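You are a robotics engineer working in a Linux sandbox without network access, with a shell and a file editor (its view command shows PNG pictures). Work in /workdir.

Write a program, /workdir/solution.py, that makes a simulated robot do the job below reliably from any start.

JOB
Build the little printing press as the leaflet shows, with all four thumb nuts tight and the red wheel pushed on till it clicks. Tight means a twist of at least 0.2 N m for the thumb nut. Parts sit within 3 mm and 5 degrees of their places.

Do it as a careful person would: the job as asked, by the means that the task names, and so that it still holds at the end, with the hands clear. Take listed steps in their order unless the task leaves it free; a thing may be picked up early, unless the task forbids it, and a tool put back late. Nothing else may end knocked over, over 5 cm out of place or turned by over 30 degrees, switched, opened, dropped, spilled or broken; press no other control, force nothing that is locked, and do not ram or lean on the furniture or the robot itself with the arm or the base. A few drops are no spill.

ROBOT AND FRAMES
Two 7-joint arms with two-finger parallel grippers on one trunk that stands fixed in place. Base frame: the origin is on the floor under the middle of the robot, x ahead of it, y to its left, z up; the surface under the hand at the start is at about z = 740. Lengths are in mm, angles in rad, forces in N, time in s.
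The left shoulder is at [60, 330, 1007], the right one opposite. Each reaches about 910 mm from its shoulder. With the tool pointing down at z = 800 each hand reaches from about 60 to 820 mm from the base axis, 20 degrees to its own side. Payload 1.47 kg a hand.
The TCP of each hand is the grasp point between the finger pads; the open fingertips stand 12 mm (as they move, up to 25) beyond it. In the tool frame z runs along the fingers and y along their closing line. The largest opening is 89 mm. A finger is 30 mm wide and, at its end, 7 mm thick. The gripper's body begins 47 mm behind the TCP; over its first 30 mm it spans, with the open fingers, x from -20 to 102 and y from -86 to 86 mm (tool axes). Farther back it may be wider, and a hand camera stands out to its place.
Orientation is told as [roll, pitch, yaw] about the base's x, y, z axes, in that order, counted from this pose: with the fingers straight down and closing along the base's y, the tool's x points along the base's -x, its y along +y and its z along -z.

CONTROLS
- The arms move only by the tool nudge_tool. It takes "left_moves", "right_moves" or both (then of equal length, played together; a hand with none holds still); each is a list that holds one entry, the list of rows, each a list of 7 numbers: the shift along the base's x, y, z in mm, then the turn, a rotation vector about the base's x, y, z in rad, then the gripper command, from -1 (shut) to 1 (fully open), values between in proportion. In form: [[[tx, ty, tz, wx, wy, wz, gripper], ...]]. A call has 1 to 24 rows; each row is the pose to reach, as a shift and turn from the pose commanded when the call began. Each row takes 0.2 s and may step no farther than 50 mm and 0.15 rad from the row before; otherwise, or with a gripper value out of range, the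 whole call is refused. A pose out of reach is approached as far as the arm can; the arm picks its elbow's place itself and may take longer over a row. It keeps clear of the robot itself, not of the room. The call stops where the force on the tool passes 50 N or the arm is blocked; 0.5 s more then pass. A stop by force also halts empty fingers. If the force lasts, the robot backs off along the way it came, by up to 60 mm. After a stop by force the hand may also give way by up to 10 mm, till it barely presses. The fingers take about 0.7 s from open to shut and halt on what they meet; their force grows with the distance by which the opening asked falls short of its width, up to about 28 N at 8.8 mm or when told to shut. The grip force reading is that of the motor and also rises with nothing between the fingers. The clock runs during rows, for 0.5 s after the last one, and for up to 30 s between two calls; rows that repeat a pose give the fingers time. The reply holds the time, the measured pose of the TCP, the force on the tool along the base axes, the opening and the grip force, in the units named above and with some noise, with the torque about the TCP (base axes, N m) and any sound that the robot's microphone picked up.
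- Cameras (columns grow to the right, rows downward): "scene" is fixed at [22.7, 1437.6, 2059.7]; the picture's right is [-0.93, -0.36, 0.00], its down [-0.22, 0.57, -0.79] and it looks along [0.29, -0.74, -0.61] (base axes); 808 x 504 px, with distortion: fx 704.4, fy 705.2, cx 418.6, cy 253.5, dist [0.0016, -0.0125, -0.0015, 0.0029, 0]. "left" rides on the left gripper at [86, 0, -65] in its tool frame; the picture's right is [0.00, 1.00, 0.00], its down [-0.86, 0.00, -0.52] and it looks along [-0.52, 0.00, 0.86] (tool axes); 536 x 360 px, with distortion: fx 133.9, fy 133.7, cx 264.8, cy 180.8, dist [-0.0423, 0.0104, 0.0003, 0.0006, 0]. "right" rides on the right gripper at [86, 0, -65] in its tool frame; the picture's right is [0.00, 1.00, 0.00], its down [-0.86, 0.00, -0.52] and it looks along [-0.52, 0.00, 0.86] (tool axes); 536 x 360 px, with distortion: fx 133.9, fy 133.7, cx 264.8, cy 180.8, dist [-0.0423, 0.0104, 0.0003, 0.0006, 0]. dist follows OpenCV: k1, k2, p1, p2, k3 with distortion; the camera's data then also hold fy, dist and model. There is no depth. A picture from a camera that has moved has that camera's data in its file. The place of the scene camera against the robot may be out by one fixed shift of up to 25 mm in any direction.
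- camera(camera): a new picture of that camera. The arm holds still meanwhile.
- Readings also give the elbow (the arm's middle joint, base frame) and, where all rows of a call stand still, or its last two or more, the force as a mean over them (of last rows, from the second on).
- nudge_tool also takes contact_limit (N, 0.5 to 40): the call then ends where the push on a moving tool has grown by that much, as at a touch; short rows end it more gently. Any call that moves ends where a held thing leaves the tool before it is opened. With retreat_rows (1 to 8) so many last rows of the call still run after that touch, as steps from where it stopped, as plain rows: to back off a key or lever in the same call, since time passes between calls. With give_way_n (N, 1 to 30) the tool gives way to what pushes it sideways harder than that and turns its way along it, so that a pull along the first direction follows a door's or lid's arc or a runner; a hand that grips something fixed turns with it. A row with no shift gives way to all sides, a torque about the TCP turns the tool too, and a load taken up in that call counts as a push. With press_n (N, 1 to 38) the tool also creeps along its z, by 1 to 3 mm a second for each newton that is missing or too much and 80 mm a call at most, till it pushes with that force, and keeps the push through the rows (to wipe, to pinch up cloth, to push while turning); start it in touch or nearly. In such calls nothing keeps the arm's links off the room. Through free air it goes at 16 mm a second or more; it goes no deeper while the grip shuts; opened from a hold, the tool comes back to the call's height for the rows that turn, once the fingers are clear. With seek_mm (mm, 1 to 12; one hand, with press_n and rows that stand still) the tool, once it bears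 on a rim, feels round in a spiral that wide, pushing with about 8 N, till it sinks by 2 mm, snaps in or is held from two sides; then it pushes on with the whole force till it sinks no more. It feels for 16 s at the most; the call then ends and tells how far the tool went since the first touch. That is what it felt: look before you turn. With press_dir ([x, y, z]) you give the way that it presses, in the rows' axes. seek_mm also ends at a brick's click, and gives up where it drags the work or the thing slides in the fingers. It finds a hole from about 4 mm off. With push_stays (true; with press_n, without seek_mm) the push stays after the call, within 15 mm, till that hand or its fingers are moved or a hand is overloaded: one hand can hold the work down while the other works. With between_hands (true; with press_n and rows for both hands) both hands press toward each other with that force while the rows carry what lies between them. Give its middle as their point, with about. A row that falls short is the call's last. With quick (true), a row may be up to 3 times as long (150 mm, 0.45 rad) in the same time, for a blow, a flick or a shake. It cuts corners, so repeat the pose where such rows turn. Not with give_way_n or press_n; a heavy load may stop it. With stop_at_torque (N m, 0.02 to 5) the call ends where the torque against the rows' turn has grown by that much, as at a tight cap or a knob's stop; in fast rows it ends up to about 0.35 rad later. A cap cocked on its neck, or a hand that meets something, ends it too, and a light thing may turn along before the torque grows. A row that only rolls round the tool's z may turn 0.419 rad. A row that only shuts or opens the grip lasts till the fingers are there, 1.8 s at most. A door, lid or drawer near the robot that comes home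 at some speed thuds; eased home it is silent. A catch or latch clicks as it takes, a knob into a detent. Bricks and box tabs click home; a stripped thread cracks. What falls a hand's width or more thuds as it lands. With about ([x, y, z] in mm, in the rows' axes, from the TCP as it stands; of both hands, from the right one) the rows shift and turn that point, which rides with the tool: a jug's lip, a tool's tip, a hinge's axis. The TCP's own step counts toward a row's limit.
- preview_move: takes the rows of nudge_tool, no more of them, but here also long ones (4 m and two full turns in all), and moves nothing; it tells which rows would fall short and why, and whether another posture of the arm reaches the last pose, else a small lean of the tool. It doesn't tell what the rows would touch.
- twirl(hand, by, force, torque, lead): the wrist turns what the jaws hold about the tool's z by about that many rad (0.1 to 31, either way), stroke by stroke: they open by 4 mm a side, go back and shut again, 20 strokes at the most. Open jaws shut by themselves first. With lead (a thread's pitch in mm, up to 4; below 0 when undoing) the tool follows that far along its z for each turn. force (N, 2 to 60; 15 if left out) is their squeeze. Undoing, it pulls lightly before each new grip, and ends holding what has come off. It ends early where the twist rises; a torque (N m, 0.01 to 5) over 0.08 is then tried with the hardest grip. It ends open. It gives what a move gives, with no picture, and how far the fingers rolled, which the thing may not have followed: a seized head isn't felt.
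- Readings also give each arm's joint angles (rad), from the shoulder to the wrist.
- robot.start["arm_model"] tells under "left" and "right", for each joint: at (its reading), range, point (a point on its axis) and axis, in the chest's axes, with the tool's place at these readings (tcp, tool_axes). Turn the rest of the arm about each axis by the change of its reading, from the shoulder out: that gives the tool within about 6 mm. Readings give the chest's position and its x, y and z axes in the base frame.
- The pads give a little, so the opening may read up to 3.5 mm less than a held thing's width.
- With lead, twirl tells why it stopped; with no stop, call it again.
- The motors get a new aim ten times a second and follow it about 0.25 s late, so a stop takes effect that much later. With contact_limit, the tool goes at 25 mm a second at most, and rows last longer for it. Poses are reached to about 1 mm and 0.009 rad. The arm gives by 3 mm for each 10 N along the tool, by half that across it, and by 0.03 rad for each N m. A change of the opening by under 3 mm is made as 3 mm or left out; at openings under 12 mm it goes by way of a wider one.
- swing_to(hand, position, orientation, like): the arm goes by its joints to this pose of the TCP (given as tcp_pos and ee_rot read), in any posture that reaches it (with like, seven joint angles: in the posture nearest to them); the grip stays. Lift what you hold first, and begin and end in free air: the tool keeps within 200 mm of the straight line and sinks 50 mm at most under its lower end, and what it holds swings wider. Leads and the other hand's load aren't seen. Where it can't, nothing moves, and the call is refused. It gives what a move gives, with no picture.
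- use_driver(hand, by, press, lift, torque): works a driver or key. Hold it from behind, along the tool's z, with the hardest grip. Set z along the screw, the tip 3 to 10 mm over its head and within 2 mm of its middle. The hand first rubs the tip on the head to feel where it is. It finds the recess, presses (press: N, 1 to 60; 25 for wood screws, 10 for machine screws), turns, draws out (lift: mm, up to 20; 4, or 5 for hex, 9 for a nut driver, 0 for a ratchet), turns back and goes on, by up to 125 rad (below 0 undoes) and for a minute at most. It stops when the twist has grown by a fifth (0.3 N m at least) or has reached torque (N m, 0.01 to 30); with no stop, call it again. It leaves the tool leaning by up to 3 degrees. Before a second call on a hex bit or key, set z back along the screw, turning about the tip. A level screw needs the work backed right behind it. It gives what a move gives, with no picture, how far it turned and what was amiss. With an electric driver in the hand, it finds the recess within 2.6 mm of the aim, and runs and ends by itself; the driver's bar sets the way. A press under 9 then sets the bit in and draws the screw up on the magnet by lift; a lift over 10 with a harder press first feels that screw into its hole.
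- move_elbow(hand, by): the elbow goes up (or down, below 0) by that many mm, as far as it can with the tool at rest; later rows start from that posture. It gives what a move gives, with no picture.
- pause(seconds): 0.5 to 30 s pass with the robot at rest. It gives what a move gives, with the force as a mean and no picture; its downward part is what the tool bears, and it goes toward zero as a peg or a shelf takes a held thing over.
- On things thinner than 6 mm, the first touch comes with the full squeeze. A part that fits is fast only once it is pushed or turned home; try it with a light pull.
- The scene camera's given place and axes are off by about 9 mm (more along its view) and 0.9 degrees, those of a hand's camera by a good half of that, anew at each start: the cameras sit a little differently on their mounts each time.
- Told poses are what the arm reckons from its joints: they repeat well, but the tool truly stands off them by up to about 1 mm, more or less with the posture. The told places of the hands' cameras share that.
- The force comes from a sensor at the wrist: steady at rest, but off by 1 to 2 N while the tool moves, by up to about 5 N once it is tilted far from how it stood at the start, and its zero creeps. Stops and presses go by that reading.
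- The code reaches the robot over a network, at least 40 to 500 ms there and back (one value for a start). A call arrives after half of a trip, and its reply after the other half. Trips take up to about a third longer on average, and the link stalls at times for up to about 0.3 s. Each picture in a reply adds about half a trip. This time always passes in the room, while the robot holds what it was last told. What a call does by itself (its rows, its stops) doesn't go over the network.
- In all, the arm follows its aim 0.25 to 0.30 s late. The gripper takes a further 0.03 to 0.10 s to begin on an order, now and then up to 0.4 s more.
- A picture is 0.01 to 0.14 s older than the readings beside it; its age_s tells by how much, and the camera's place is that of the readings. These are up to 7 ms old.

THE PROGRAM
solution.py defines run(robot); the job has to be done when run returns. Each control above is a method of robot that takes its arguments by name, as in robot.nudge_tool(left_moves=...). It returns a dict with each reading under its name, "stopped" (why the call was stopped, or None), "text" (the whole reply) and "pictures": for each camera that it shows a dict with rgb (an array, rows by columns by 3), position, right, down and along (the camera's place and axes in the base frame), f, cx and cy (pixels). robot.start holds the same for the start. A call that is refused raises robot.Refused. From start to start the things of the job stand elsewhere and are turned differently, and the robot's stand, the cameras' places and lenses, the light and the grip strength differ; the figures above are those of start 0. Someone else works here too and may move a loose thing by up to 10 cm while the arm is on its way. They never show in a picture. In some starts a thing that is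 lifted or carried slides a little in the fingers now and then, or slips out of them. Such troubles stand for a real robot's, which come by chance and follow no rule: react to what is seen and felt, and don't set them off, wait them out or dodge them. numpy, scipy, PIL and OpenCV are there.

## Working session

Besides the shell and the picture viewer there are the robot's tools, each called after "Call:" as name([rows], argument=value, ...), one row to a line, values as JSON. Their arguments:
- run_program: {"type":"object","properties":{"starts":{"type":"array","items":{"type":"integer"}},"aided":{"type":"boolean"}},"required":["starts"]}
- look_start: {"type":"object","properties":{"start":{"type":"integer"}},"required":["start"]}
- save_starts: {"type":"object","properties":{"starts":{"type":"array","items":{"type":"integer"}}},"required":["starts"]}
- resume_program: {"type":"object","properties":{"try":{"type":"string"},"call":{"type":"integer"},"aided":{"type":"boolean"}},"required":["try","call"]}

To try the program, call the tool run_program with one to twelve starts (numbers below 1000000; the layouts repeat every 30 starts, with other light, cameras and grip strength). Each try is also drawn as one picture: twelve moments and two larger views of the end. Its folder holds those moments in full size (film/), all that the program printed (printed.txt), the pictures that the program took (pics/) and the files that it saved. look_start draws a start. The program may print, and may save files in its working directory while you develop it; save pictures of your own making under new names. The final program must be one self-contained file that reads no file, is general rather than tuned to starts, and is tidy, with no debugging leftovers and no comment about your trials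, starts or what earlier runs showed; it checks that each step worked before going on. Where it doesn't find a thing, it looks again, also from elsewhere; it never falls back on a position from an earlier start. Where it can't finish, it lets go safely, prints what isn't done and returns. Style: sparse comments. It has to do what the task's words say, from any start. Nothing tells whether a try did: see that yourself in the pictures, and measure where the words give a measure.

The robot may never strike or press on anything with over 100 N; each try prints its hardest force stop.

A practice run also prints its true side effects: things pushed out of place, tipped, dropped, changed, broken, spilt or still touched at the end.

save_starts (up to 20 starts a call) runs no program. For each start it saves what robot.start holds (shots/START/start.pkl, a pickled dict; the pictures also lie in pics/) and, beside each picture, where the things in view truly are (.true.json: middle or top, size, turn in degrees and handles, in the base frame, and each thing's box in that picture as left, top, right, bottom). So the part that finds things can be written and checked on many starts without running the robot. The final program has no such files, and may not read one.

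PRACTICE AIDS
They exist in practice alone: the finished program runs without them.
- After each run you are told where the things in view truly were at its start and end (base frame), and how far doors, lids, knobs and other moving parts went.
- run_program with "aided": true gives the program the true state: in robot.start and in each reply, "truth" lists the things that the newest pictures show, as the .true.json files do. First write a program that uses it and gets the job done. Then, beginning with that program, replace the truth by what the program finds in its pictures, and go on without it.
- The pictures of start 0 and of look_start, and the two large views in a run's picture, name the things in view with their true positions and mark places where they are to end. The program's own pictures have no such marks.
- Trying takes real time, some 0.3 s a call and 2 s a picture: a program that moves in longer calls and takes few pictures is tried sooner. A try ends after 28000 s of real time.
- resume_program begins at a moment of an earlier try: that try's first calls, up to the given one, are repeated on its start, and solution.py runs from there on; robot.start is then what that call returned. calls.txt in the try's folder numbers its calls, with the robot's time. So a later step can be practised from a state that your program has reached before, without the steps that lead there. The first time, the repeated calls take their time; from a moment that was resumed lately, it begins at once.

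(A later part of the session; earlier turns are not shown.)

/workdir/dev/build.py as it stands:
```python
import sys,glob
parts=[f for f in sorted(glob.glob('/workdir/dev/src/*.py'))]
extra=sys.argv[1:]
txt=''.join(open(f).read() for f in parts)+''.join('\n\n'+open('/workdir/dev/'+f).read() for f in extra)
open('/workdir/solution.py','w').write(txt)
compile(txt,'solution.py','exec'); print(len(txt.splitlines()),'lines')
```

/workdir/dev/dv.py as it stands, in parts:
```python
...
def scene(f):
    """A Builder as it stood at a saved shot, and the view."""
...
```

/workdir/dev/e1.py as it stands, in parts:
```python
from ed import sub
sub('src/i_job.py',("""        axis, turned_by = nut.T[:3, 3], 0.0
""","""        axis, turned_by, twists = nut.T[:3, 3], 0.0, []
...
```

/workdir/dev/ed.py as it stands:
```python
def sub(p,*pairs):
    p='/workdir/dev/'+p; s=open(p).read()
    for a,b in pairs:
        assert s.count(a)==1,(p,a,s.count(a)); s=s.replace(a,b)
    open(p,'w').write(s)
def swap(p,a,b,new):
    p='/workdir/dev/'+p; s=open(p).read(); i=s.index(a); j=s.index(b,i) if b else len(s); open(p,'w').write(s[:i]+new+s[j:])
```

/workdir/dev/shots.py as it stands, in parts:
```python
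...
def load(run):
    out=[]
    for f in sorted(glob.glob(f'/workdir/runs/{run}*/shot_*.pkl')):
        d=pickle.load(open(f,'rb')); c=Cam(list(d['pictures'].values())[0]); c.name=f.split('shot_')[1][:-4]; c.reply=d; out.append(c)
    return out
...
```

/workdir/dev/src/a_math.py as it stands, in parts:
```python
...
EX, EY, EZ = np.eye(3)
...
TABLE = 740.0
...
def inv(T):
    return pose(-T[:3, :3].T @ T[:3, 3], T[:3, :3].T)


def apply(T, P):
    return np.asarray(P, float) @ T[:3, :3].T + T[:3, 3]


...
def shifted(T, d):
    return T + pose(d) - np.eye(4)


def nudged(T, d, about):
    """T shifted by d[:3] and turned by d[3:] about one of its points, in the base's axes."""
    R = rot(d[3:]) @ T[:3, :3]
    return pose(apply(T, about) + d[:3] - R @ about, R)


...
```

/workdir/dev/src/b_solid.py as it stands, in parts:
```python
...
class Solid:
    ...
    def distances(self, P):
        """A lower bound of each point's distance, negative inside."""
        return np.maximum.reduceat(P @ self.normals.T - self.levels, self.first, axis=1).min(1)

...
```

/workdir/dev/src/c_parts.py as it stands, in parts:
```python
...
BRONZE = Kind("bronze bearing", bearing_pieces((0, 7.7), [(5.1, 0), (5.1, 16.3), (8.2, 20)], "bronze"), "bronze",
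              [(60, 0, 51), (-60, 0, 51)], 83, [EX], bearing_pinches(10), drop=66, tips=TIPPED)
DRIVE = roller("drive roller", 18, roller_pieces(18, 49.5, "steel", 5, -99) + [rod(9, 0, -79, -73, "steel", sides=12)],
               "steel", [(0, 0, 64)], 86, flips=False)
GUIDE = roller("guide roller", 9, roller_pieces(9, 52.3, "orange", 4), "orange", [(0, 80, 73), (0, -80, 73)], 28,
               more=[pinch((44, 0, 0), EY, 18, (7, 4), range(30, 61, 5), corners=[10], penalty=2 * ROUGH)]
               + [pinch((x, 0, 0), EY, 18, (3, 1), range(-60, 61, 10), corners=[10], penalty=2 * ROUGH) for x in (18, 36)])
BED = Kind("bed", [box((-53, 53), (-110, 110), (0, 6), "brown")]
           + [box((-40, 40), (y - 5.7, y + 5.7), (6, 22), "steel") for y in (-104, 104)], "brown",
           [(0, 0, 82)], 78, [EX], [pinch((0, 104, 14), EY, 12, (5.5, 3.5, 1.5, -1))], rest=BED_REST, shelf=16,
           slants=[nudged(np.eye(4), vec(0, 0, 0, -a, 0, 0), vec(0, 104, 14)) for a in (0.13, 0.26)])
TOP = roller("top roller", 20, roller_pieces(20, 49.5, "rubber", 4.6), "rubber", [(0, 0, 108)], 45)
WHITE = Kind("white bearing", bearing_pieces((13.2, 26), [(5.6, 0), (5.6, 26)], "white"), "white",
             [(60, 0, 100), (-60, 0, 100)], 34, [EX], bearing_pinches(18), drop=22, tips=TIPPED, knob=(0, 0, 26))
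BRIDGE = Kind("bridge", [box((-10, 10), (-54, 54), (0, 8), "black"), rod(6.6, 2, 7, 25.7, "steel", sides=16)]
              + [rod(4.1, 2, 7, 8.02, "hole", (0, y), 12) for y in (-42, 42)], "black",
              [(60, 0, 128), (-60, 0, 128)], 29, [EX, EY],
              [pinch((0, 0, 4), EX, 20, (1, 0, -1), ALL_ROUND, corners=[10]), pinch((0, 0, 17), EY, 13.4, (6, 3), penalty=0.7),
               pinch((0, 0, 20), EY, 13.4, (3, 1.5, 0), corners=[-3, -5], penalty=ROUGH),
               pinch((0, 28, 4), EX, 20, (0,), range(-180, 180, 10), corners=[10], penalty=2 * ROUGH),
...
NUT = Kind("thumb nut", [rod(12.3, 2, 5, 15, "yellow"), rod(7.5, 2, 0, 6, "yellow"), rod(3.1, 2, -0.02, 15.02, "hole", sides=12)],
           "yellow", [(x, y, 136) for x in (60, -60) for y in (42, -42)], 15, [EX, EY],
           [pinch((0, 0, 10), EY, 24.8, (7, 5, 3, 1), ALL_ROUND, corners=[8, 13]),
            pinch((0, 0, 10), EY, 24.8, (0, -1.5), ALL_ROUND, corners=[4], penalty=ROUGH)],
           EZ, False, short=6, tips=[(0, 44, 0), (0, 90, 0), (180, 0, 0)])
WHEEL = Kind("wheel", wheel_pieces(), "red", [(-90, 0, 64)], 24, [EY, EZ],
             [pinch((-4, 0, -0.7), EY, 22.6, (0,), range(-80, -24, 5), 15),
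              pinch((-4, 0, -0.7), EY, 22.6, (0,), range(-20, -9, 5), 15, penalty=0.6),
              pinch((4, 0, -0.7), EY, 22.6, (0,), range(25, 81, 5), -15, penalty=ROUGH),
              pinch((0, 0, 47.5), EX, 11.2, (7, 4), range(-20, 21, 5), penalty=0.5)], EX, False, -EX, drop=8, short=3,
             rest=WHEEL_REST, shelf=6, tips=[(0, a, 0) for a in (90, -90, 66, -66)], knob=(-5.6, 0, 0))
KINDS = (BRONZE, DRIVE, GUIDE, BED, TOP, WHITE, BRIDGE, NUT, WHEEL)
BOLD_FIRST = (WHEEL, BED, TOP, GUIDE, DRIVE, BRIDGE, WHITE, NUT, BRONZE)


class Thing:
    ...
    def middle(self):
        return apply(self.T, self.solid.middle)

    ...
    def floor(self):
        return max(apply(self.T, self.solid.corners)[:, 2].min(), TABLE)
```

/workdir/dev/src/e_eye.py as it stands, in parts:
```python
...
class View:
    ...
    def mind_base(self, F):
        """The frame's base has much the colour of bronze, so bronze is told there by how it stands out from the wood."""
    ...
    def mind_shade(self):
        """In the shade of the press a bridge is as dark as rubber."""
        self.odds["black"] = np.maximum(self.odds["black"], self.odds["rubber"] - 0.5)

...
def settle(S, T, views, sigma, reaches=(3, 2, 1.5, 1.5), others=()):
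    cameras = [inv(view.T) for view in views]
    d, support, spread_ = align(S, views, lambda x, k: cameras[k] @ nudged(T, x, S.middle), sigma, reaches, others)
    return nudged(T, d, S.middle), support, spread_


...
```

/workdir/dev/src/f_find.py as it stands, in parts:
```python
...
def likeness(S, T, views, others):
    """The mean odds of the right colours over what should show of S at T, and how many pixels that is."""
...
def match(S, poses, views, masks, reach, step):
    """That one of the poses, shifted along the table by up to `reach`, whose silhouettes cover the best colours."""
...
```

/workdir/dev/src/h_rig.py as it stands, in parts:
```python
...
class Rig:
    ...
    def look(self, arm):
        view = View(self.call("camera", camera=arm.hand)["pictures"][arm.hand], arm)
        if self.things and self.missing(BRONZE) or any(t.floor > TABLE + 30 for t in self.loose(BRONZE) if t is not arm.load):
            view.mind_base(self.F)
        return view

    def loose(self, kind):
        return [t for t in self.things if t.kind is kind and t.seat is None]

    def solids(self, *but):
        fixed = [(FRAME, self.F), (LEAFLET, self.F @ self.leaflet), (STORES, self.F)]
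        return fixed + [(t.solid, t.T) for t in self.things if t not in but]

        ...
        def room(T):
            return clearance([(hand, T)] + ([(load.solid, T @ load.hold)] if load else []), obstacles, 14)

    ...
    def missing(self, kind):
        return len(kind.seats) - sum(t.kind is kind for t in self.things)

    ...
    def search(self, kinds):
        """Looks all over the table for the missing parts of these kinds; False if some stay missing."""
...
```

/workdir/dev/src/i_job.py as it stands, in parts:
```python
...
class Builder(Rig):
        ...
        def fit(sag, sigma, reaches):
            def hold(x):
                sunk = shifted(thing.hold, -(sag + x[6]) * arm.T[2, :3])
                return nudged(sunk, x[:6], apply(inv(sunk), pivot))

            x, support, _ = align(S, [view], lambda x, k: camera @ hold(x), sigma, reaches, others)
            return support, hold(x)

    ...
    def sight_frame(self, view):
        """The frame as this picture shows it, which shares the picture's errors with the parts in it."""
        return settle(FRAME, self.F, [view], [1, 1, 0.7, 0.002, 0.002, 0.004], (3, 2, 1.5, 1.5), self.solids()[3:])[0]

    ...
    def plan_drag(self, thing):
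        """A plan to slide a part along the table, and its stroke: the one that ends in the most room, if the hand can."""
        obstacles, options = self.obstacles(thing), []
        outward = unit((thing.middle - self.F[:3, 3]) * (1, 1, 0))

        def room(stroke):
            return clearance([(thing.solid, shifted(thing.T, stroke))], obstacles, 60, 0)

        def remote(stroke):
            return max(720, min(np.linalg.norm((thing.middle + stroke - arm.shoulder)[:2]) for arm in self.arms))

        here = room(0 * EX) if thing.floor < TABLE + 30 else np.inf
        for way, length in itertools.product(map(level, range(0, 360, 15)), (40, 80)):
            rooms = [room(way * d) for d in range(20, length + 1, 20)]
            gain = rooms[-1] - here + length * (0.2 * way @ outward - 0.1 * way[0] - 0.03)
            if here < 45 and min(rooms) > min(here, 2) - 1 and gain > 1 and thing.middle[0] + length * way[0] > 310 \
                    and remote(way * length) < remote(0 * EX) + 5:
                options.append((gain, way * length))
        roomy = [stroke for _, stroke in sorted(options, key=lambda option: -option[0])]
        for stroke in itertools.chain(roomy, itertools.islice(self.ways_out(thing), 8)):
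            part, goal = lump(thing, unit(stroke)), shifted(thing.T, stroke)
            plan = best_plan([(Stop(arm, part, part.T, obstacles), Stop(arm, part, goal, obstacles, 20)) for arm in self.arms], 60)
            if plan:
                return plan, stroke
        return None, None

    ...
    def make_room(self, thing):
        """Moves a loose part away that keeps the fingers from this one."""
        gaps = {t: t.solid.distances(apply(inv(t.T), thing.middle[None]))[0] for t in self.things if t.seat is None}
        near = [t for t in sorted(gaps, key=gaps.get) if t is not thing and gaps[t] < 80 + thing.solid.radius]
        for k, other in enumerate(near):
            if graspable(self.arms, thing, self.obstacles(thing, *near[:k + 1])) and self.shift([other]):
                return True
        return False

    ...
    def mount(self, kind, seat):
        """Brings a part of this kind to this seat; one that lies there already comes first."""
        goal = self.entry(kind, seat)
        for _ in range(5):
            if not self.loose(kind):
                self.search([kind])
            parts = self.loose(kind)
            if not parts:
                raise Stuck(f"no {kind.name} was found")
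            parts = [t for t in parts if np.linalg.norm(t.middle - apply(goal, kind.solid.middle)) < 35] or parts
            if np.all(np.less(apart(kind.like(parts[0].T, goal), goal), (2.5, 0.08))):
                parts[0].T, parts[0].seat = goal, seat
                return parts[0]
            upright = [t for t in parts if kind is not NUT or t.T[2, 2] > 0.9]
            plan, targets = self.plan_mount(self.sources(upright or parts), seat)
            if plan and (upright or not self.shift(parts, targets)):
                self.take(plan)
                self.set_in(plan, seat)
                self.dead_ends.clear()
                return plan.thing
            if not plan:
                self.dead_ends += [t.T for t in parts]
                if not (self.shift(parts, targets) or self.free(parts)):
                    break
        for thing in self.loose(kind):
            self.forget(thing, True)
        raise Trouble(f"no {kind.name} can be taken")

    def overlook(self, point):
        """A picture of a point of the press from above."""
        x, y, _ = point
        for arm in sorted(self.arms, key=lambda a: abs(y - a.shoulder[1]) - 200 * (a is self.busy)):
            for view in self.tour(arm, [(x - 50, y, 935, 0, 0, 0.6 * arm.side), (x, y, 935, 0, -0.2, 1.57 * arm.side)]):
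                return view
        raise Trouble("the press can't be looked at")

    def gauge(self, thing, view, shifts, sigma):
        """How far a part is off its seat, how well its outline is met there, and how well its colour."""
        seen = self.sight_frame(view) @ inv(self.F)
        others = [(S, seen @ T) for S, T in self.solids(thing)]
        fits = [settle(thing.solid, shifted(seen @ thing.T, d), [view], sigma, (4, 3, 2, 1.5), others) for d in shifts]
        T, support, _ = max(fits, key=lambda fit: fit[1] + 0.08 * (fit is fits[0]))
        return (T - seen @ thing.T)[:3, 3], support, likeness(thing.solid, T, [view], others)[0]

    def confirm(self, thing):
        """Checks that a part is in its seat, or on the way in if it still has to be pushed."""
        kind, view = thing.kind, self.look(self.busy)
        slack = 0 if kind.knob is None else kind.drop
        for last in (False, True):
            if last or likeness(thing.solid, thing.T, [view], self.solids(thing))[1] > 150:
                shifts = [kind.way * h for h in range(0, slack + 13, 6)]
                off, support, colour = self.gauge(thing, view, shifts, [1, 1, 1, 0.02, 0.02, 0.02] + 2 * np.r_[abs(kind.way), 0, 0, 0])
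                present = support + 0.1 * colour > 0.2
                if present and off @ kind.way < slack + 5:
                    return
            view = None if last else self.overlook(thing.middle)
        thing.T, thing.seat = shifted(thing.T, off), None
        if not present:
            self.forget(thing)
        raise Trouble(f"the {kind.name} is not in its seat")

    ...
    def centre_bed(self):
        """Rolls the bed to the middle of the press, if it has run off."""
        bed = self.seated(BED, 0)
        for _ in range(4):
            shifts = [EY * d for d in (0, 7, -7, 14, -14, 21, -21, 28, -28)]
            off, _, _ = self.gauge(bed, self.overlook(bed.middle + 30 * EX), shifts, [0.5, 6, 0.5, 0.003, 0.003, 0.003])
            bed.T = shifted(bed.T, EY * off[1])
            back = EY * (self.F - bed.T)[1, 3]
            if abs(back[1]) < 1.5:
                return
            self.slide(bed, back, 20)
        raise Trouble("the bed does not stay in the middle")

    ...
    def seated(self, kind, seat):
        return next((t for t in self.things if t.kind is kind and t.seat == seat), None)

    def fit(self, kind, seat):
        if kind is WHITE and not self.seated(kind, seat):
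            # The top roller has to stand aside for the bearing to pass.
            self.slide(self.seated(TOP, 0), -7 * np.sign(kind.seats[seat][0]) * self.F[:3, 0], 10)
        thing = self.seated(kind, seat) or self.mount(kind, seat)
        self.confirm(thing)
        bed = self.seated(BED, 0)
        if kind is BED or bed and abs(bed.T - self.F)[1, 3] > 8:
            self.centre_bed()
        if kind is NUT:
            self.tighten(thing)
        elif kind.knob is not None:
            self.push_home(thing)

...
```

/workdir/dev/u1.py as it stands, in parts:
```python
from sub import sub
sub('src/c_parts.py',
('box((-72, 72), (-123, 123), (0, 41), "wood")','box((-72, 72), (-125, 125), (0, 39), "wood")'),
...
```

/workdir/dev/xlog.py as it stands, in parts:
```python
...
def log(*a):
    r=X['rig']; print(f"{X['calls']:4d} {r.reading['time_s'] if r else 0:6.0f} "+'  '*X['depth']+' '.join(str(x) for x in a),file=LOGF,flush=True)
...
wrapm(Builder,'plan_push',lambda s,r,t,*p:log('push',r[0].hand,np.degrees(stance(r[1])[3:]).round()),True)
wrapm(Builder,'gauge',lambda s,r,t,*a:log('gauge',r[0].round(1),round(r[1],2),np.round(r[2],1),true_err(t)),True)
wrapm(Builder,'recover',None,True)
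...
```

```bash
cd /workdir/dev; export OMP_NUM_THREADS=1 OPENBLAS_NUM_THREADS=1; python - <<'E'
from ed import *
sub('src/c_parts.py',("""BOLD_FIRST = (WHEEL, BED, TOP, GUIDE, DRIVE, BRIDGE, WHITE, NUT, BRONZE)
""","""BOLD_FIRST = (WHEEL, BED, TOP, GUIDE, DRIVE, BRIDGE, WHITE, NUT, BRONZE)
EASILY_UPSET = (GUIDE, BRIDGE)
"""),
("""        return max(apply(self.T, self.solid.corners)[:, 2].min(), TABLE)""","""        return max(apply(self.T, self.solid.corners)[:, 2].min(), TABLE)

    @property
    def on_press(self):
        return self.floor > TABLE + 30"""))
sub('src/h_rig.py',("""        if self.things and self.missing(BRONZE) or any(t.floor > TABLE + 30 for t in self.loose(BRONZE) if t is not arm.load):
            view.mind_base(self.F)
        return view
""","""
        def astray(kind):
            return self.things and self.missing(kind) or any(t.on_press for t in self.loose(kind) if t is not arm.load)

        if astray(BRONZE):
            view.mind_base(self.F)
        if astray(BRIDGE):
            view.mind_shade()
        return view
"""))
sub('src/i_job.py',("here = room(0 * EX) if thing.floor < TABLE + 30 else np.inf","here = np.inf if thing.on_press else room(0 * EX)"),
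('''        """Moves a loose part away that keeps the fingers from this one."""
        gaps = {t: t.solid.distances(apply(inv(t.T), thing.middle[None]))[0] for t in self.things if t.seat is None}
''','''        """Moves a part away that keeps the fingers from this one: a loose one, or its fellow in the press."""
        movable = [t for t in self.things if t.seat is None or t.kind is thing.kind and t.kind in EASILY_UPSET]
        gaps = {t: t.solid.distances(apply(inv(t.T), thing.middle[None]))[0] for t in movable}
'''),
('''        """Brings a part of this kind to this seat; one that lies there already comes first."""''',
 '''        """Brings a part of this kind to this seat; one that lies there already, or on the press, comes first."""'''),
("""            if not self.loose(kind):
                self.search([kind])
            parts = self.loose(kind)
""","""            self.search([kind])
            parts = self.loose(kind)
"""),
("""            parts = [t for t in parts if np.linalg.norm(t.middle - apply(goal, kind.solid.middle)) < 35] or parts
""","""            parts = [t for t in parts if np.linalg.norm(t.middle - apply(goal, kind.solid.middle)) < 35] \\
                or [t for t in parts if t.on_press] or parts
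"""),
('''    def gauge(self, thing, view, shifts, sigma):
        """How far a part is off its seat, how well its outline is met there, and how well its colour."""
        seen = self.sight_frame(view) @ inv(self.F)
        others = [(S, seen @ T) for S, T in self.solids(thing)]
        fits = [settle(thing.solid, shifted(seen @ thing.T, d), [view], sigma, (4, 3, 2, 1.5), others) for d in shifts]
        T, support, _ = max(fits, key=lambda fit: fit[1] + 0.08 * (fit is fits[0]))
        return (T - seen @ thing.T)[:3, 3], support, likeness(thing.solid, T, [view], others)[0]
''','''    def gauge(self, thing, view, guesses, sigma):
        """Where a part is in the press, how well its outline is met there, and how well its colour."""
        seen = self.sight_frame(view) @ inv(self.F)
        others = [(S, seen @ T) for S, T in self.solids(thing)]
        fits = [settle(thing.solid, seen @ T, [view], sigma, (4, 3, 2, 1.5), others) for T in guesses]
        T, support, _ = max(fits, key=lambda fit: fit[1] + 0.08 * (fit is fits[0]))
        return inv(seen) @ T, support, likeness(thing.solid, T, [view], others)[0]
'''),
('''        kind, view = thing.kind, self.look(self.busy)
        slack = 0 if kind.knob is None else kind.drop
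        for last in (False, True):
            if last or likeness(thing.solid, thing.T, [view], self.solids(thing))[1] > 150:
                shifts = [kind.way * h for h in range(0, slack + 13, 6)]
                off, support, colour = self.gauge(thing, view, shifts, [1, 1, 1, 0.02, 0.02, 0.02] + 2 * np.r_[abs(kind.way), 0, 0, 0])
                present = support + 0.1 * colour > 0.2
                if present and off @ kind.way < slack + 5:
                    return
            view = None if last else self.overlook(thing.middle)
        thing.T, thing.seat = shifted(thing.T, off), None
''','''        kind, S, view = thing.kind, thing.solid, self.look(self.busy)
        slack = 0 if kind.knob is None else kind.drop
        guesses = [shifted(thing.T, kind.way * h) for h in range(0, slack + 13, 6)]
        if kind in EASILY_UPSET:
            across = np.cross(EZ, thing.T[:3, np.argmax(S.high - S.low)])
            guesses += [nudged(thing.T, np.r_[abs(h) * EZ, h / 42 * across], S.middle) for h in (7, -7, 12, -12)]
        for last in (False, True):
            if last or likeness(S, thing.T, [view], self.solids(thing))[1] > 150:
                T, support, colour = self.gauge(thing, view, guesses, [1, 1, 1, 0.02, 0.02, 0.02] + 2 * np.r_[abs(kind.way), 0, 0, 0])
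                present = support + 0.1 * colour > 0.2
                if present and (T - thing.T)[:3, 3] @ kind.way < slack + 5:
                    return
            view = None if last else self.overlook(thing.middle)
        thing.T, thing.seat = T, None
'''),
('''            shifts = [EY * d for d in (0, 7, -7, 14, -14, 21, -21, 28, -28)]
            off, _, _ = self.gauge(bed, self.overlook(bed.middle + 30 * EX), shifts, [0.5, 6, 0.5, 0.003, 0.003, 0.003])
            bed.T = shifted(bed.T, EY * off[1])
''','''            guesses = [shifted(bed.T, EY * d) for d in (0, 7, -7, 14, -14, 21, -21, 28, -28)]
            T, _, _ = self.gauge(bed, self.overlook(bed.middle + 30 * EX), guesses, [0.5, 6, 0.5, 0.003, 0.003, 0.003])
            bed.T = shifted(bed.T, EY * (T - bed.T)[1, 3])
'''),
('''        self.confirm(thing)
        bed = self.seated(BED, 0)
''','''        self.confirm(thing)
        if kind in EASILY_UPSET and seat:
            self.confirm(self.seated(kind, 0) or self.mount(kind, 0))
        bed = self.seated(BED, 0)
'''))
sub('xlog.py',("log('gauge',r[0].round(1),","log('gauge',(r[0]-t.T)[:3,3].round(1),"))
E
cat > t_d11.py <<'E'
from dv import *
def conf(B,t,v):
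    kind,S=t.kind,t.solid
    guesses = [shifted(t.T, kind.way * h) for h in range(0, 13, 6)]
    across = np.cross(EZ, t.T[:3, np.argmax(S.high - S.low)])
    guesses += [nudged(t.T, np.r_[abs(h) * EZ, h / 42 * across], S.middle) for h in (7, -7, 12, -12)]
    px=likeness(S,t.T,[v],B.solids(t))[1]
    T,s,c=B.gauge(t,v,guesses,[1,1,3,.02,.02,.02]); return px,(T-t.T)[2,3],s,c
for n in ('0519','0526','1089','1095','1098','1108'):
    B,a,v=scene('046_start1098/shot_'+n); print(n,np.round(conf(B,B.seated(BRIDGE,0),v),2))
R={GUIDE:[],BRIDGE:[]}
for r in sorted(glob.glob('/workdir/runs/04[0-2]_start*')):
    done=set()
    for f in sorted(glob.glob(r+'/shot_*t_.pkl')):
        d=pickle.load(open(f,'rb')); s={(n,seat) for n,T,seat in d['things'] if seat is not None}
        for k in (GUIDE,BRIDGE):
            if (k.name,1) in s and k not in done:
                done.add(k); B,a,v=scene(f[len('/workdir/runs/'):]); R[k].append(conf(B,B.seated(k,0),v)+conf(B,B.seated(k,1),v))
for k in R: print(k.name); print(np.array(R[k]))
E
python t_d11.py
```

```text
0519 [5672.11    0.61    0.22    1.44]
0526 [2608.07    5.01    0.5     2.27]
1089 [410.33  14.65   0.3    1.43]
1095 [345.43  14.82   0.7    2.03]
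1098 [922.29   3.92   0.22   0.23]
1108 [846.63   3.94   0.22   0.65]
guide roller
[[ 799.88    0.61    0.77    2.55 1759.98   -3.26    0.71    2.69]
 [ 384.41    0.03    0.61    2.62 1369.85   -0.04    0.72    2.59]
 [ 755.86    0.08    0.77    2.73 1594.45   -0.49    0.84    2.71]
 [ 830.49    0.79    0.73    2.68 1957.91   -2.03    0.65    2.69]
 [ 855.7     0.05    0.75    2.5  1852.03   -0.09    0.64    2.36]
 [ 498.5     0.51    0.64    2.66 1012.72   -0.62    0.82    2.22]
 [ 626.45    0.13    0.7     2.62 1969.76   -1.26    0.63    2.32]
 [ 777.75    0.64    0.78    2.79 1537.98   -0.74    0.68    2.75]
 [  11.78   -0.09    0.46    2.06 1998.74   -0.17    0.67    2.61]
 [ 813.76   -0.08    0.82    2.72 1461.87   -0.32    0.74    2.63]
 [ 778.62    0.22    0.76    2.72 1946.69   -1.43    0.7     2.64]
 [ 951.07    0.63    0.8     2.82 1440.35    0.3     0.78    2.62]
 [   0.      0.      0.      1.   1197.68    0.24    0.58    2.67]
 [ 833.63   -0.07    0.81    2.74 1689.3    -0.3     0.81    2.66]
 [ 961.87    0.35    0.75    2.82 2067.9    -1.57    0.78    2.73]
 [ 612.34    0.39    0.75    2.65 1357.36   -0.64    0.86    2.58]
 [ 810.21    0.08    0.79    2.74 1790.6    -2.74    0.9     2.64]
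 [ 793.4     0.51    0.8     2.66 1844.03   -1.99    0.82    2.64]
 [ 909.2     0.14    0.82    2.8  1697.62   -0.83    0.77    2.73]
 [ 497.36   -0.17    0.66    2.44 1391.68   -1.45    0.74    2.5 ]
 [ 706.49    0.42    0.78    2.74 1415.51   -0.58    0.81    2.68]
 [ 832.42    0.24    0.78    2.79 1770.87   -1.41    0.72    2.73]
 [ 886.52    0.05    0.83    2.79 1635.34   -0.8     0.81    2.75]
 [ 999.44    0.1     0.83    2.86 1472.      0.45    0.81    2.71]
 [ 815.39    0.98    0.86    2.93 1146.54   -0.26    0.8     2.66]
 [ 752.57    0.13    0.75    2.61 1580.53   -1.06    0.75    2.46]
 [ 238.71   -0.03    0.17    2.43 1460.38   -0.75    0.78    2.35]
 [ 698.54   -0.12    0.77    2.72 1604.12    0.01    0.88    2.73]
 [ 874.36    0.05    0.79    2.82 1451.37   -0.69    0.73    2.78]
 [ 781.06    0.44    0.82    2.74 1511.21   -0.86    0.87    2.69]
 [ 221.72    0.01    0.75    2.53 1875.33   -0.45    0.77    2.65]
 [ 751.41   -0.      0.82    2.73 1865.65   -1.32    0.79    2.73]
 [ 740.94    0.49    0.62    2.26 1878.46   -1.91    0.73    2.54]
 [ 847.12   -0.02    0.86    2.79 1522.43   -0.41    0.81    2.72]
 [ 529.73    0.13    0.66    2.72  516.79    0.08    0.84    2.06]]
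bridge
[[1032.65   -0.44    0.56    2.43 1340.47   -1.74    0.7     2.16]
 [1018.24   -0.56    0.52    2.28 1260.     -1.75    0.74    2.43]
 [1006.05   -0.05    0.59    2.54 1316.11   -1.36    0.68    2.52]
 [ 961.87   -0.29    0.61    2.29 1214.19   -1.91    0.76    2.44]
 [1011.03   -0.79    0.42    1.92 1281.74   -1.21    0.7     2.39]
 [1074.69   -0.4     0.43    2.57 1424.39   -1.65    0.72    2.54]
 [1071.26    0.52    0.38    2.15 1522.81   -1.76    0.62    2.16]
 [1072.21   -0.51    0.61    2.37 1516.67   -1.63    0.73    2.51]
 [1022.79   -0.14    0.38    2.25 1296.92   -0.97    0.67    2.2 ]
 [ 984.81   -0.63    0.51    2.4  1196.32    0.55    0.61    2.41]
 [1068.04   -0.32    0.39    2.31 1554.02   -1.94    0.66    2.33]
 [ 986.33   -0.3     0.67    2.46 1379.16   -1.92    0.75    2.57]
 [1047.2    -0.29    0.58    2.29 1336.89   -1.03    0.77    2.36]
 [ 994.86   -0.11    0.65    2.41 1461.53   -0.8     0.64    2.46]
 [1074.3    -0.93    0.68    2.44 1410.58   -1.38    0.75    2.54]
 [ 993.42   -0.89    0.8     2.54 1256.15   -1.93    0.76    2.63]
 [1001.52   -0.5     0.48    1.98 1263.13   -1.95    0.72    2.17]
 [1101.02   -0.54    0.45    2.34 1551.09   -0.97    0.6     2.47]
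 [1040.64   -0.47    0.61    2.42 1402.59   -1.11    0.65    2.45]
 [1045.63   -0.01    0.5     2.43 1369.73   -1.55    0.72    2.27]
 [ 990.1    -0.5     0.67    2.33 1378.38   -0.59    0.67    2.35]
 [ 993.32   -0.01    0.5     2.42 1291.72   -1.5     0.62    2.42]
 [ 951.55   -0.07    0.58    2.43 1171.28   -1.56    0.7     2.53]
 [ 967.58   -0.41    0.72    2.41 1367.     -0.93    0.77    2.54]
 [2234.57   -0.14    0.64    2.63 1827.85   -0.21    0.64    2.5 ]
 [1031.62   -0.24    0.54    2.34 1351.21   -1.48    0.73    2.44]
 [ 873.15    1.44    0.39    1.98 1180.83   -0.26    0.55    1.42]
 [ 948.44   -0.45    0.68    2.25 1214.16   -0.96    0.71    2.28]
 [ 274.83    0.39    0.63    1.9  1496.97   -0.31    0.73    2.42]
 [1094.99   -0.04    0.56    2.45 1513.77   -1.54    0.69    2.43]
 [1017.85   -0.75    0.65    2.37 1275.65   -1.44    0.77    2.56]
 [1135.75   -0.31    0.57    2.46 1561.75   -1.76    0.69    2.58]
 [1035.46   -0.69    0.43    2.21 1381.38   -1.91    0.7     2.21]
 [1122.13   -0.05    0.66    2.5  1505.98   -1.29    0.79    2.59]
 [1075.18   -0.64    0.62    2.43 1656.77   -1.89    0.7     2.47]]
```

```bash
cd /workdir/dev; python - <<'E'
import glob,re
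R={}
for f in glob.glob('/workdir/runs/0[34]*/log.txt'):
    kind=None
    for l in open(f):
        m=re.match(r'\s*\d+\s+\d+ mount (\D+) \d',l)
        if m: kind=m.group(1)
        m=re.match(r'\s*(\d+)\s+\d+ gauge \[(.*?)\] (\S+) (\S+)',l)
        if m and kind: R.setdefault(kind,[]).append((round(float(m.group(3))+0.1*float(m.group(4)),2),f.split('/')[-2][:3]+f.split('start')[1][:-8],m.group(1)))
for k in R: print(k,len(R[k]),sorted(R[k])[:7])
E
```

```text
bronze bearing 220 [(0.64, '0401116', '76'), (0.64, '0401120', '63'), (0.66, '03189', '71'), (0.66, '0371095', '50'), (0.67, '03290', '132'), (0.67, '0421143', '86'), (0.69, '03290', '98')]
drive roller 101 [(0.45, '0411124', '120'), (0.47, '03179', '84'), (0.47, '0401116', '117'), (0.48, '0341034', '121'), (0.48, '0361059', '105'), (0.48, '0401119', '101'), (0.49, '0371098', '189')]
guide roller 194 [(0.84, '0401114', '123'), (0.84, '0461114', '136'), (0.85, '03171', '235'), (0.85, '0411122', '120'), (0.85, '0451129', '151'), (0.86, '0371093', '116'), (0.86, '0401116', '155')]
bed 91 [(0.72, '0361051', '182'), (0.72, '0401119', '153'), (0.79, '0371093', '138'), (0.79, '0371095', '158'), (0.8, '03183', '145'), (0.8, '0401120', '179'), (0.8, '0461114', '187')]
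top roller 91 [(0.38, '0401113', '200'), (0.39, '032114', '175'), (0.42, '0341028', '179'), (0.46, '0451118', '180'), (0.47, '0451129', '210'), (0.47, '0461118', '235'), (0.48, '0371095', '200')]
white bearing 206 [(0.44, '0451126', '464'), (0.5, '0451126', '713'), (0.5, '0451126', '736'), (0.62, '0451126', '536'), (0.65, '0451126', '652'), (0.69, '0451126', '561'), (0.69, '0451126', '602')]
bridge 175 [(0.35, '0461084', '526'), (0.38, '0461098', '1095'), (0.48, '0411129', '302'), (0.52, '0461114', '324'), (0.55, '0401114', '289'), (0.56, '0461129', '361'), (0.63, '0421136', '275')]
thumb nut 324 [(-0.18, '0341034', '607'), (-0.17, '032101', '615'), (-0.12, '032101', '609'), (-0.1, '0341034', '604'), (0.4, '032106', '409'), (0.41, '0401120', '513'), (0.58, '0411123', '297')]
wheel 101 [(-0.21, '0401119', '621'), (-0.19, '0401119', '617'), (0.38, '0341029', '551'), (0.49, '0341029', '627'), (0.49, '0341029', '701'), (0.51, '0341029', '772'), (0.53, '0411129', '637')]
```

```bash
cd /workdir/dev; python - <<'E'
from ed import *
sub('src/i_job.py',("present = support + 0.1 * colour > 0.2","present = support + 0.1 * colour > 0.3"))
E
python build.py xlog.py x7.py
```

```text
2350 lines
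```

Call:
run_program(starts=[1100,1137,1143,1126,1114,1098,1111], aided=true)

```text
start 1100: the program ran to its end; ended at 1049 s after 440 calls; force stops 0; side effects: none; picture: runs/047_start1100/film.png
truly, at the start (base frame, mm): bronze bearing middle [531.0, -24.0, 750.0], turned 171.0 degrees; white bearing middle [594.0, -368.0, 753.0], turned -91.0 degrees; black bridge middle [687.0, -560.0, 753.0], turned 103.0 degrees; bronze bearing middle [467.0, -221.0, 750.0], turned -16.0 degrees; white bearing middle [516.0, -169.0, 753.0], turned 87.0 degrees; black bridge middle [364.0, -340.0, 753.0], turned 117.0 degrees; drive roller middle [681.0, 105.0, 766.0], turned -92.0 degrees; dark top roller middle [697.0, 180.0, 768.0], turned -92.0 degrees; orange guide roller middle [699.0, 247.0, 757.0], turned -92.0 degrees; orange guide roller middle [701.0, 297.0, 757.0], turned -92.0 degrees; brown press bed middle [735.0, -350.0, 767.0], turned -84.0 degrees; thumb nut middle [431.0, -6.0, 747.0], turned -131.0 degrees; thumb nut middle [539.0, 107.0, 747.0], turned -92.0 degrees; thumb nut middle [526.0, -67.0, 747.0], turned -7.0 degrees; thumb nut middle [480.0, -10.0, 747.0], turned -174.0 degrees; red hand wheel middle [817.0, 52.0, 798.0], turned -102.0 degrees
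truly, at the end (base frame, mm): bronze bearing middle [590.0, -100.0, 801.0], turned -90.0 degrees; black bridge middle [710.0, -101.0, 881.0], turned -90.0 degrees; white bearing middle [590.0, -100.0, 853.0], turned 90.0 degrees; black bridge middle [590.0, -101.0, 881.0], turned 90.0 degrees; drive roller middle [636.0, -100.0, 804.0], turned -90.0 degrees; dark top roller middle [651.0, -100.0, 848.0], turned 90.0 degrees; orange guide roller middle [650.0, -20.0, 813.0], turned 90.0 degrees; orange guide roller middle [651.0, -180.0, 813.0], turned 90.0 degrees; brown press bed middle [651.0, -100.0, 833.0], turned -90.0 degrees; thumb nut middle [431.0, -6.0, 747.0], turned -131.0 degrees; thumb nut middle [539.0, 107.0, 747.0], turned -92.0 degrees; thumb nut middle [526.0, -67.0, 747.0], turned -7.0 degrees; thumb nut middle [710.0, -58.0, 889.0], turned 3.0 degrees; red hand wheel middle [817.0, 52.0, 798.0], turned -102.0 degrees

start 1137: the program ran to its end; ended at 1983 s after 832 calls; force stops 0; side effects: none; picture: runs/047_start1137/film.png
truly, at the start (base frame, mm): bronze bearing middle [535.0, -93.0, 750.0], turned 49.0 degrees; white bearing middle [460.0, -436.0, 753.0], turned 123.0 degrees; black bridge middle [459.0, -15.0, 753.0], turned -150.0 degrees; bronze bearing middle [622.0, -288.0, 750.0], turned 117.0 degrees; white bearing middle [725.0, -286.0, 753.0], turned 133.0 degrees; black bridge middle [444.0, -277.0, 753.0], turned 11.0 degrees; drive roller middle [616.0, 148.0, 766.0], turned -116.0 degrees; dark top roller middle [662.0, 210.0, 768.0], turned -116.0 degrees; orange guide roller middle [691.0, 270.0, 757.0], turned -116.0 degrees; orange guide roller middle [713.0, 315.0, 757.0], turned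 -116.0 degrees; brown press bed middle [729.0, -450.0, 767.0], turned -46.0 degrees; thumb nut middle [469.0, -114.0, 747.0], turned -43.0 degrees; thumb nut middle [412.0, -133.0, 747.0], turned -112.0 degrees; thumb nut middle [554.0, 53.0, 747.0], turned 0.0 degrees; thumb nut middle [541.0, 257.0, 747.0], turned 105.0 degrees; red hand wheel middle [765.0, 11.0, 798.0], turned -79.0 degrees
truly, at the end (base frame, mm): bronze bearing middle [590.0, -100.0, 801.0], turned 90.0 degrees; white bearing middle [590.0, -104.0, 871.0], turned -90.0 degrees; black bridge middle [459.0, -15.0, 753.0], turned -150.0 degrees; white bearing middle [710.0, -100.0, 853.0], turned 89.0 degrees; black bridge middle [444.0, -277.0, 753.0], turned 11.0 degrees; drive roller middle [636.0, -100.0, 804.0], turned -90.0 degrees; dark top roller middle [649.0, -98.0, 848.0], turned -92.0 degrees; orange guide roller middle [651.0, -180.0, 813.0], turned 90.0 degrees; orange guide roller middle [649.0, -20.0, 813.0], turned 90.0 degrees; brown press bed middle [651.0, -54.0, 833.0], turned 90.0 degrees; thumb nut middle [469.0, -114.0, 747.0], turned -43.0 degrees; thumb nut middle [412.0, -133.0, 747.0], turned -112.0 degrees; thumb nut middle [554.0, 53.0, 747.0], turned 0.0 degrees; thumb nut middle [541.0, 257.0, 747.0], turned 105.0 degrees; red hand wheel middle [765.0, 11.0, 798.0], turned -79.0 degrees; bed rest middle [687.0, -403.0, 748.0], turned -69.0 degrees
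Not finished: no white bearing was found.
Not done: white bearing 2, bridge 1, bridge 2, thumb nut 1, thumb nut 2, thumb nut 3, thumb nut 4, wheel 1

start 1143: the program ran to its end; ended at 1242 s after 519 calls; force stops 0; side effects: none; picture: runs/047_start1143/film.png
truly, at the start (base frame, mm): bronze bearing middle [542.0, -218.0, 750.0], turned -16.0 degrees; white bearing middle [533.0, -322.0, 753.0], turned 101.0 degrees; black bridge middle [459.0, -202.0, 753.0], turned 136.0 degrees; bronze bearing middle [400.0, -35.0, 750.0], turned 135.0 degrees; white bearing middle [345.0, -299.0, 753.0], turned 137.0 degrees; black bridge middle [537.0, -475.0, 753.0], turned -96.0 degrees; drive roller middle [653.0, 111.0, 766.0], turned -96.0 degrees; dark top roller middle [675.0, 185.0, 768.0], turned -96.0 degrees; orange guide roller middle [682.0, 251.0, 757.0], turned -96.0 degrees; orange guide roller middle [687.0, 301.0, 757.0], turned -96.0 degrees; brown press bed middle [692.0, -329.0, 765.0], turned -168.0 degrees; thumb nut middle [786.0, -109.0, 747.0], turned 160.0 degrees; thumb nut middle [484.0, 28.0, 747.0], turned 85.0 degrees; thumb nut middle [449.0, -114.0, 747.0], turned 141.0 degrees; thumb nut middle [475.0, 109.0, 747.0], turned 60.0 degrees; red hand wheel middle [813.0, 112.0, 798.0], turned -72.0 degrees
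truly, at the end (base frame, mm): bronze bearing middle [590.0, -100.0, 801.0], turned -90.0 degrees; black bridge middle [590.0, -99.0, 881.0], turned 90.0 degrees; white bearing middle [590.0, -100.0, 853.0], turned 90.0 degrees; black bridge middle [710.0, -99.0, 881.0], turned -90.0 degrees; drive roller middle [637.0, -100.0, 804.0], turned -90.0 degrees; dark top roller middle [651.0, -99.0, 848.0], turned 90.0 degrees; orange guide roller middle [650.0, -180.0, 813.0], turned 90.0 degrees; orange guide roller middle [650.0, -20.0, 813.0], turned -90.0 degrees; brown press bed middle [649.0, -100.0, 833.0], turned 90.0 degrees; thumb nut middle [370.0, 81.0, 747.0], turned -43.0 degrees; thumb nut middle [484.0, 28.0, 747.0], turned 85.0 degrees; thumb nut middle [416.0, -138.0, 747.0], turned -171.0 degrees; thumb nut middle [710.0, -58.0, 889.0], turned 2.0 degrees; red hand wheel middle [813.0, 112.0, 798.0], turned -72.0 degrees

start 1126: the program ran to its end; ended at 1118 s after 464 calls; force stops 0; side effects: none; picture: runs/047_start1126/film.png
truly, at the start (base frame, mm): bronze bearing middle [623.0, -98.0, 750.0], turned 58.0 degrees; white bearing middle [483.0, -164.0, 753.0], turned -9.0 degrees; black bridge middle [480.0, -31.0, 753.0], turned -164.0 degrees; bronze bearing middle [489.0, -224.0, 750.0], turned 157.0 degrees; white bearing middle [595.0, -191.0, 753.0], turned -112.0 degrees; black bridge middle [560.0, -378.0, 753.0], turned 68.0 degrees; drive roller middle [654.0, 287.0, 766.0], turned -73.0 degrees; dark top roller middle [646.0, 363.0, 768.0], turned -73.0 degrees; orange guide roller middle [626.0, 427.0, 757.0], turned -73.0 degrees; orange guide roller middle [612.0, 475.0, 757.0], turned -73.0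 degrees; brown press bed middle [736.0, -225.0, 763.0], turned -77.0 degrees; thumb nut middle [508.0, 106.0, 747.0], turned -112.0 degrees; thumb nut middle [791.0, 120.0, 747.0], turned 158.0 degrees; thumb nut middle [760.0, 504.0, 747.0], turned 115.0 degrees; thumb nut middle [511.0, 413.0, 747.0], turned 61.0 degrees; red hand wheel middle [794.0, 252.0, 798.0], turned -110.0 degrees
truly, at the end (base frame, mm): bronze bearing middle [590.0, 100.0, 801.0], turned 90.0 degrees; black bridge middle [710.0, 100.0, 881.0], turned -90.0 degrees; white bearing middle [590.0, 100.0, 853.0], turned -90.0 degrees; black bridge middle [589.0, 101.0, 881.0], turned 90.0 degrees; drive roller middle [636.0, 100.0, 804.0], turned -90.0 degrees; dark top roller middle [651.0, 101.0, 848.0], turned -90.0 degrees; orange guide roller middle [650.0, 20.0, 813.0], turned 90.0 degrees; orange guide roller middle [650.0, 180.0, 813.0], turned -90.0 degrees; brown press bed middle [650.0, 100.0, 833.0], turned 90.0 degrees; thumb nut middle [508.0, 106.0, 747.0], turned -112.0 degrees; thumb nut middle [710.0, 142.0, 889.0], turned 56.0 degrees; thumb nut middle [760.0, 504.0, 747.0], turned 115.0 degrees; thumb nut middle [511.0, 413.0, 747.0], turned 61.0 degrees; red hand wheel middle [794.0, 252.0, 798.0], turned -110.0 degrees; roller rest middle [641.0, 377.0, 748.0], turned -73.0 degrees

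start 1114: the program ran to its end; ended at 1482 s after 615 calls; force stops 0; side effects: none; picture: runs/047_start1114/film.png
truly, at the start (base frame, mm): bronze bearing middle [414.0, -6.0, 750.0], turned -87.0 degrees; black bridge middle [432.0, -318.0, 753.0], turned 94.0 degrees; bronze bearing middle [460.0, -34.0, 750.0], turned -63.0 degrees; white bearing middle [539.0, -257.0, 753.0], turned -122.0 degrees; black bridge middle [591.0, -201.0, 753.0], turned -92.0 degrees; drive roller middle [646.0, 185.0, 766.0], turned -75.0 degrees; dark top roller middle [640.0, 262.0, 768.0], turned -75.0 degrees; orange guide roller middle [622.0, 326.0, 757.0], turned -75.0 degrees; orange guide roller middle [609.0, 374.0, 757.0], turned -75.0 degrees; brown press bed middle [728.0, -261.0, 767.0], turned -89.0 degrees; thumb nut middle [783.0, 424.0, 747.0], turned 155.0 degrees; thumb nut middle [519.0, 55.0, 747.0], turned -87.0 degrees; thumb nut middle [502.0, 248.0, 747.0], turned 60.0 degrees; thumb nut middle [446.0, 199.0, 747.0], turned 48.0 degrees; red hand wheel middle [794.0, 80.0, 798.0], turned -93.0 degrees; roller rest middle [636.0, 276.0, 748.0], turned -75.0 degrees
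truly, at the end (base frame, mm): bronze bearing middle [590.0, 0.0, 801.0], turned -90.0 degrees; white bearing middle [590.0, 0.0, 853.0], turned -90.0 degrees; black bridge middle [590.0, 0.0, 881.0], turned -90.0 degrees; bronze bearing middle [710.0, 0.0, 801.0], turned 90.0 degrees; white bearing middle [710.0, 0.0, 853.0], turned 90.0 degrees; black bridge middle [710.0, 1.0, 881.0], turned 90.0 degrees; drive roller middle [636.0, 0.0, 804.0], turned -90.0 degrees; dark top roller middle [651.0, 0.0, 848.0], turned -90.0 degrees; orange guide roller middle [651.0, 80.0, 813.0], turned -90.0 degrees; orange guide roller middle [651.0, -80.0, 813.0], turned 90.0 degrees; brown press bed middle [651.0, 3.0, 833.0], turned -90.0 degrees; thumb nut middle [783.0, 424.0, 747.0], turned 155.0 degrees; thumb nut middle [519.0, 55.0, 747.0], turned -87.0 degrees; thumb nut middle [502.0, 248.0, 747.0], turned 60.0 degrees; thumb nut middle [710.0, 42.0, 889.0], turned -62.0 degrees; red hand wheel middle [794.0, 80.0, 798.0], turned -93.0 degrees

start 1098: the program ran to its end; ended at 945 s after 380 calls; force stops 0; side effects: none; picture: runs/047_start1098/film.png
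truly, at the start (base frame, mm): bronze bearing middle [606.0, -217.0, 750.0], turned -6.0 degrees; white bearing middle [454.0, -167.0, 753.0], turned 45.0 degrees; black bridge middle [793.0, -91.0, 753.0], turned -34.0 degrees; bronze bearing middle [506.0, -374.0, 750.0], turned 140.0 degrees; white bearing middle [485.0, -243.0, 753.0], turned 58.0 degrees; black bridge middle [471.0, -82.0, 753.0], turned 123.0 degrees; drive roller middle [662.0, 198.0, 766.0], turned -91.0 degrees; dark top roller middle [677.0, 273.0, 768.0], turned -91.0 degrees; orange guide roller middle [679.0, 340.0, 757.0], turned -91.0 degrees; orange guide roller middle [680.0, 390.0, 757.0], turned -91.0 degrees; brown press bed middle [750.0, -342.0, 767.0], turned 73.0 degrees; thumb nut middle [769.0, -3.0, 747.0], turned 40.0 degrees; thumb nut middle [464.0, 96.0, 747.0], turned -120.0 degrees; thumb nut middle [504.0, 417.0, 747.0], turned -116.0 degrees; red hand wheel middle [804.0, 208.0, 798.0], turned -90.0 degrees; roller rest middle [678.0, 288.0, 748.0], turned -91.0 degrees
truly, at the end (base frame, mm): bronze bearing middle [590.0, 0.0, 801.0], turned 90.0 degrees; white bearing middle [710.0, 0.0, 853.0], turned 90.0 degrees; black bridge middle [430.0, 240.0, 753.0], turned -90.0 degrees; white bearing middle [633.0, 38.0, 841.0], turned 149.0 degrees; black bridge middle [471.0, -82.0, 753.0], turned 123.0 degrees; drive roller middle [637.0, 0.0, 804.0], turned -90.0 degrees; dark top roller middle [646.0, 0.0, 848.0], turned 90.0 degrees; orange guide roller middle [650.0, -80.0, 813.0], turned -90.0 degrees; orange guide roller middle [650.0, 80.0, 813.0], turned -90.0 degrees; brown press bed middle [650.0, -1.0, 833.0], turned 91.0 degrees; thumb nut middle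 [370.0, -120.0, 747.0], turned -109.0 degrees; thumb nut middle [464.0, 96.0, 747.0], turned -120.0 degrees; thumb nut middle [371.0, 30.0, 747.0], turned -5.0 degrees; thumb nut middle [504.0, 417.0, 747.0], turned -116.0 degrees; red hand wheel middle [804.0, 208.0, 798.0], turned -90.0 degrees
Not finished: the top roller can't be got at.
Not done: white bearing 2, bridge 1, bridge 2, thumb nut 1, thumb nut 2, thumb nut 3, thumb nut 4, wheel 1

start 1111: the program ran to its end; ended at 1250 s after 523 calls; force stops 0; side effects: none; picture: runs/047_start1111/film.png
truly, at the start (base frame, mm): bronze bearing middle [447.0, -208.0, 750.0], turned 69.0 degrees; white bearing middle [791.0, -156.0, 753.0], turned -148.0 degrees; black bridge middle [392.0, -324.0, 753.0], turned -103.0 degrees; bronze bearing middle [765.0, -335.0, 750.0], turned 96.0 degrees; white bearing middle [517.0, -457.0, 753.0], turned -74.0 degrees; black bridge middle [436.0, -523.0, 753.0], turned -34.0 degrees; drive roller middle [645.0, 53.0, 766.0], turned -97.0 degrees; dark top roller middle [669.0, 126.0, 768.0], turned -97.0 degrees; orange guide roller middle [677.0, 192.0, 757.0], turned -97.0 degrees; orange guide roller middle [684.0, 242.0, 757.0], turned -97.0 degrees; brown press bed middle [747.0, -503.0, 767.0], turned -82.0 degrees; thumb nut middle [518.0, -133.0, 747.0], turned -49.0 degrees; thumb nut middle [408.0, 107.0, 747.0], turned 10.0 degrees; thumb nut middle [466.0, 255.0, 747.0], turned -16.0 degrees; red hand wheel middle [805.0, 56.0, 798.0], turned -67.0 degrees
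truly, at the end (base frame, mm): white bearing middle [590.0, -149.0, 853.0], turned -90.0 degrees; black bridge middle [710.0, -150.0, 881.0], turned -90.0 degrees; bronze bearing middle [590.0, -150.0, 801.0], turned 90.0 degrees; white bearing middle [710.0, -149.0, 853.0], turned -90.0 degrees; black bridge middle [591.0, -149.0, 881.0], turned -90.0 degrees; drive roller middle [636.0, -150.0, 804.0], turned -90.0 degrees; dark top roller middle [651.0, -150.0, 848.0], turned -90.0 degrees; orange guide roller middle [650.0, -230.0, 813.0], turned -90.0 degrees; orange guide roller middle [651.0, -69.0, 813.0], turned 90.0 degrees; brown press bed middle [650.0, -136.0, 833.0], turned -90.0 degrees; thumb nut middle [430.0, 0.0, 747.0], turned 158.0 degrees; thumb nut middle [518.0, -132.0, 747.0], turned -48.0 degrees; thumb nut middle [710.0, -108.0, 889.0], turned 25.0 degrees; thumb nut middle [466.0, 255.0, 747.0], turned -16.0 degrees; red hand wheel middle [805.0, 56.0, 798.0], turned -67.0 degrees; bed rest middle [696.0, -484.0, 748.0], turned -60.0 degrees
```

```bash
cd /workdir/runs; awk '/DROP white/{p=1} p' 047_start1098/log.txt | grep -v -E "swing|frame|load|examine" | cut -c1-150 | head -24; echo; awk '/DROP guide/{p=1} p' 047_start1137/log.txt | grep -v -E "swing|frame|load|examine" | cut -c1-150 | head -150
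```

```text
 370    915 DROP white bearing@[632.  39. 911.]
 370    915 forget white bearing@[632.  39. 911.]
 370    915 search_near [632.  39.]
 377    927   near [632.  39.] ['white bearing@[633.  38. 841.] lie0 truth-est [-0.  -0.4  0.1]'] missing []
 377    927 TRUE [([710.0, 0.0, 853.0], 0), ([633.0, 38.0, 841.0], 0)]
 377    927 slide top roller@[645.   0. 848.] 10
 377    927   !! Trouble the top roller can't be got at
 377    927 slide top roller@[645.   0. 848.] 10
 377    927   !! Trouble the top roller can't be got at
 377    927 slide top roller@[645.   0. 848.] 10
 377    927   !! Trouble the top roller can't be got at
 377    927 slide top roller@[645.   0. 848.] 10
 377    927   !! Trouble the top roller can't be got at
 377    927 slide top roller@[645.   0. 848.] 10
 377    927   !! Trouble the top roller can't be got at
 377    927 slide top roller@[645.   0. 848.] 10
 377    927   !! Trouble the top roller can't be got at
 377    927 slide top roller@[645.   0. 848.] 10
 377    927   !! Trouble the top roller can't be got at
 377    927 slide top roller@[645.   0. 848.] 10
 377    927   !! Trouble the top roller can't be got at
 377    927 slide top roller@[645.   0. 848.] 10
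 377    927   !! Trouble the top roller can't be got at
 377    927 slide top roller@[645.   0. 848.] 10
```

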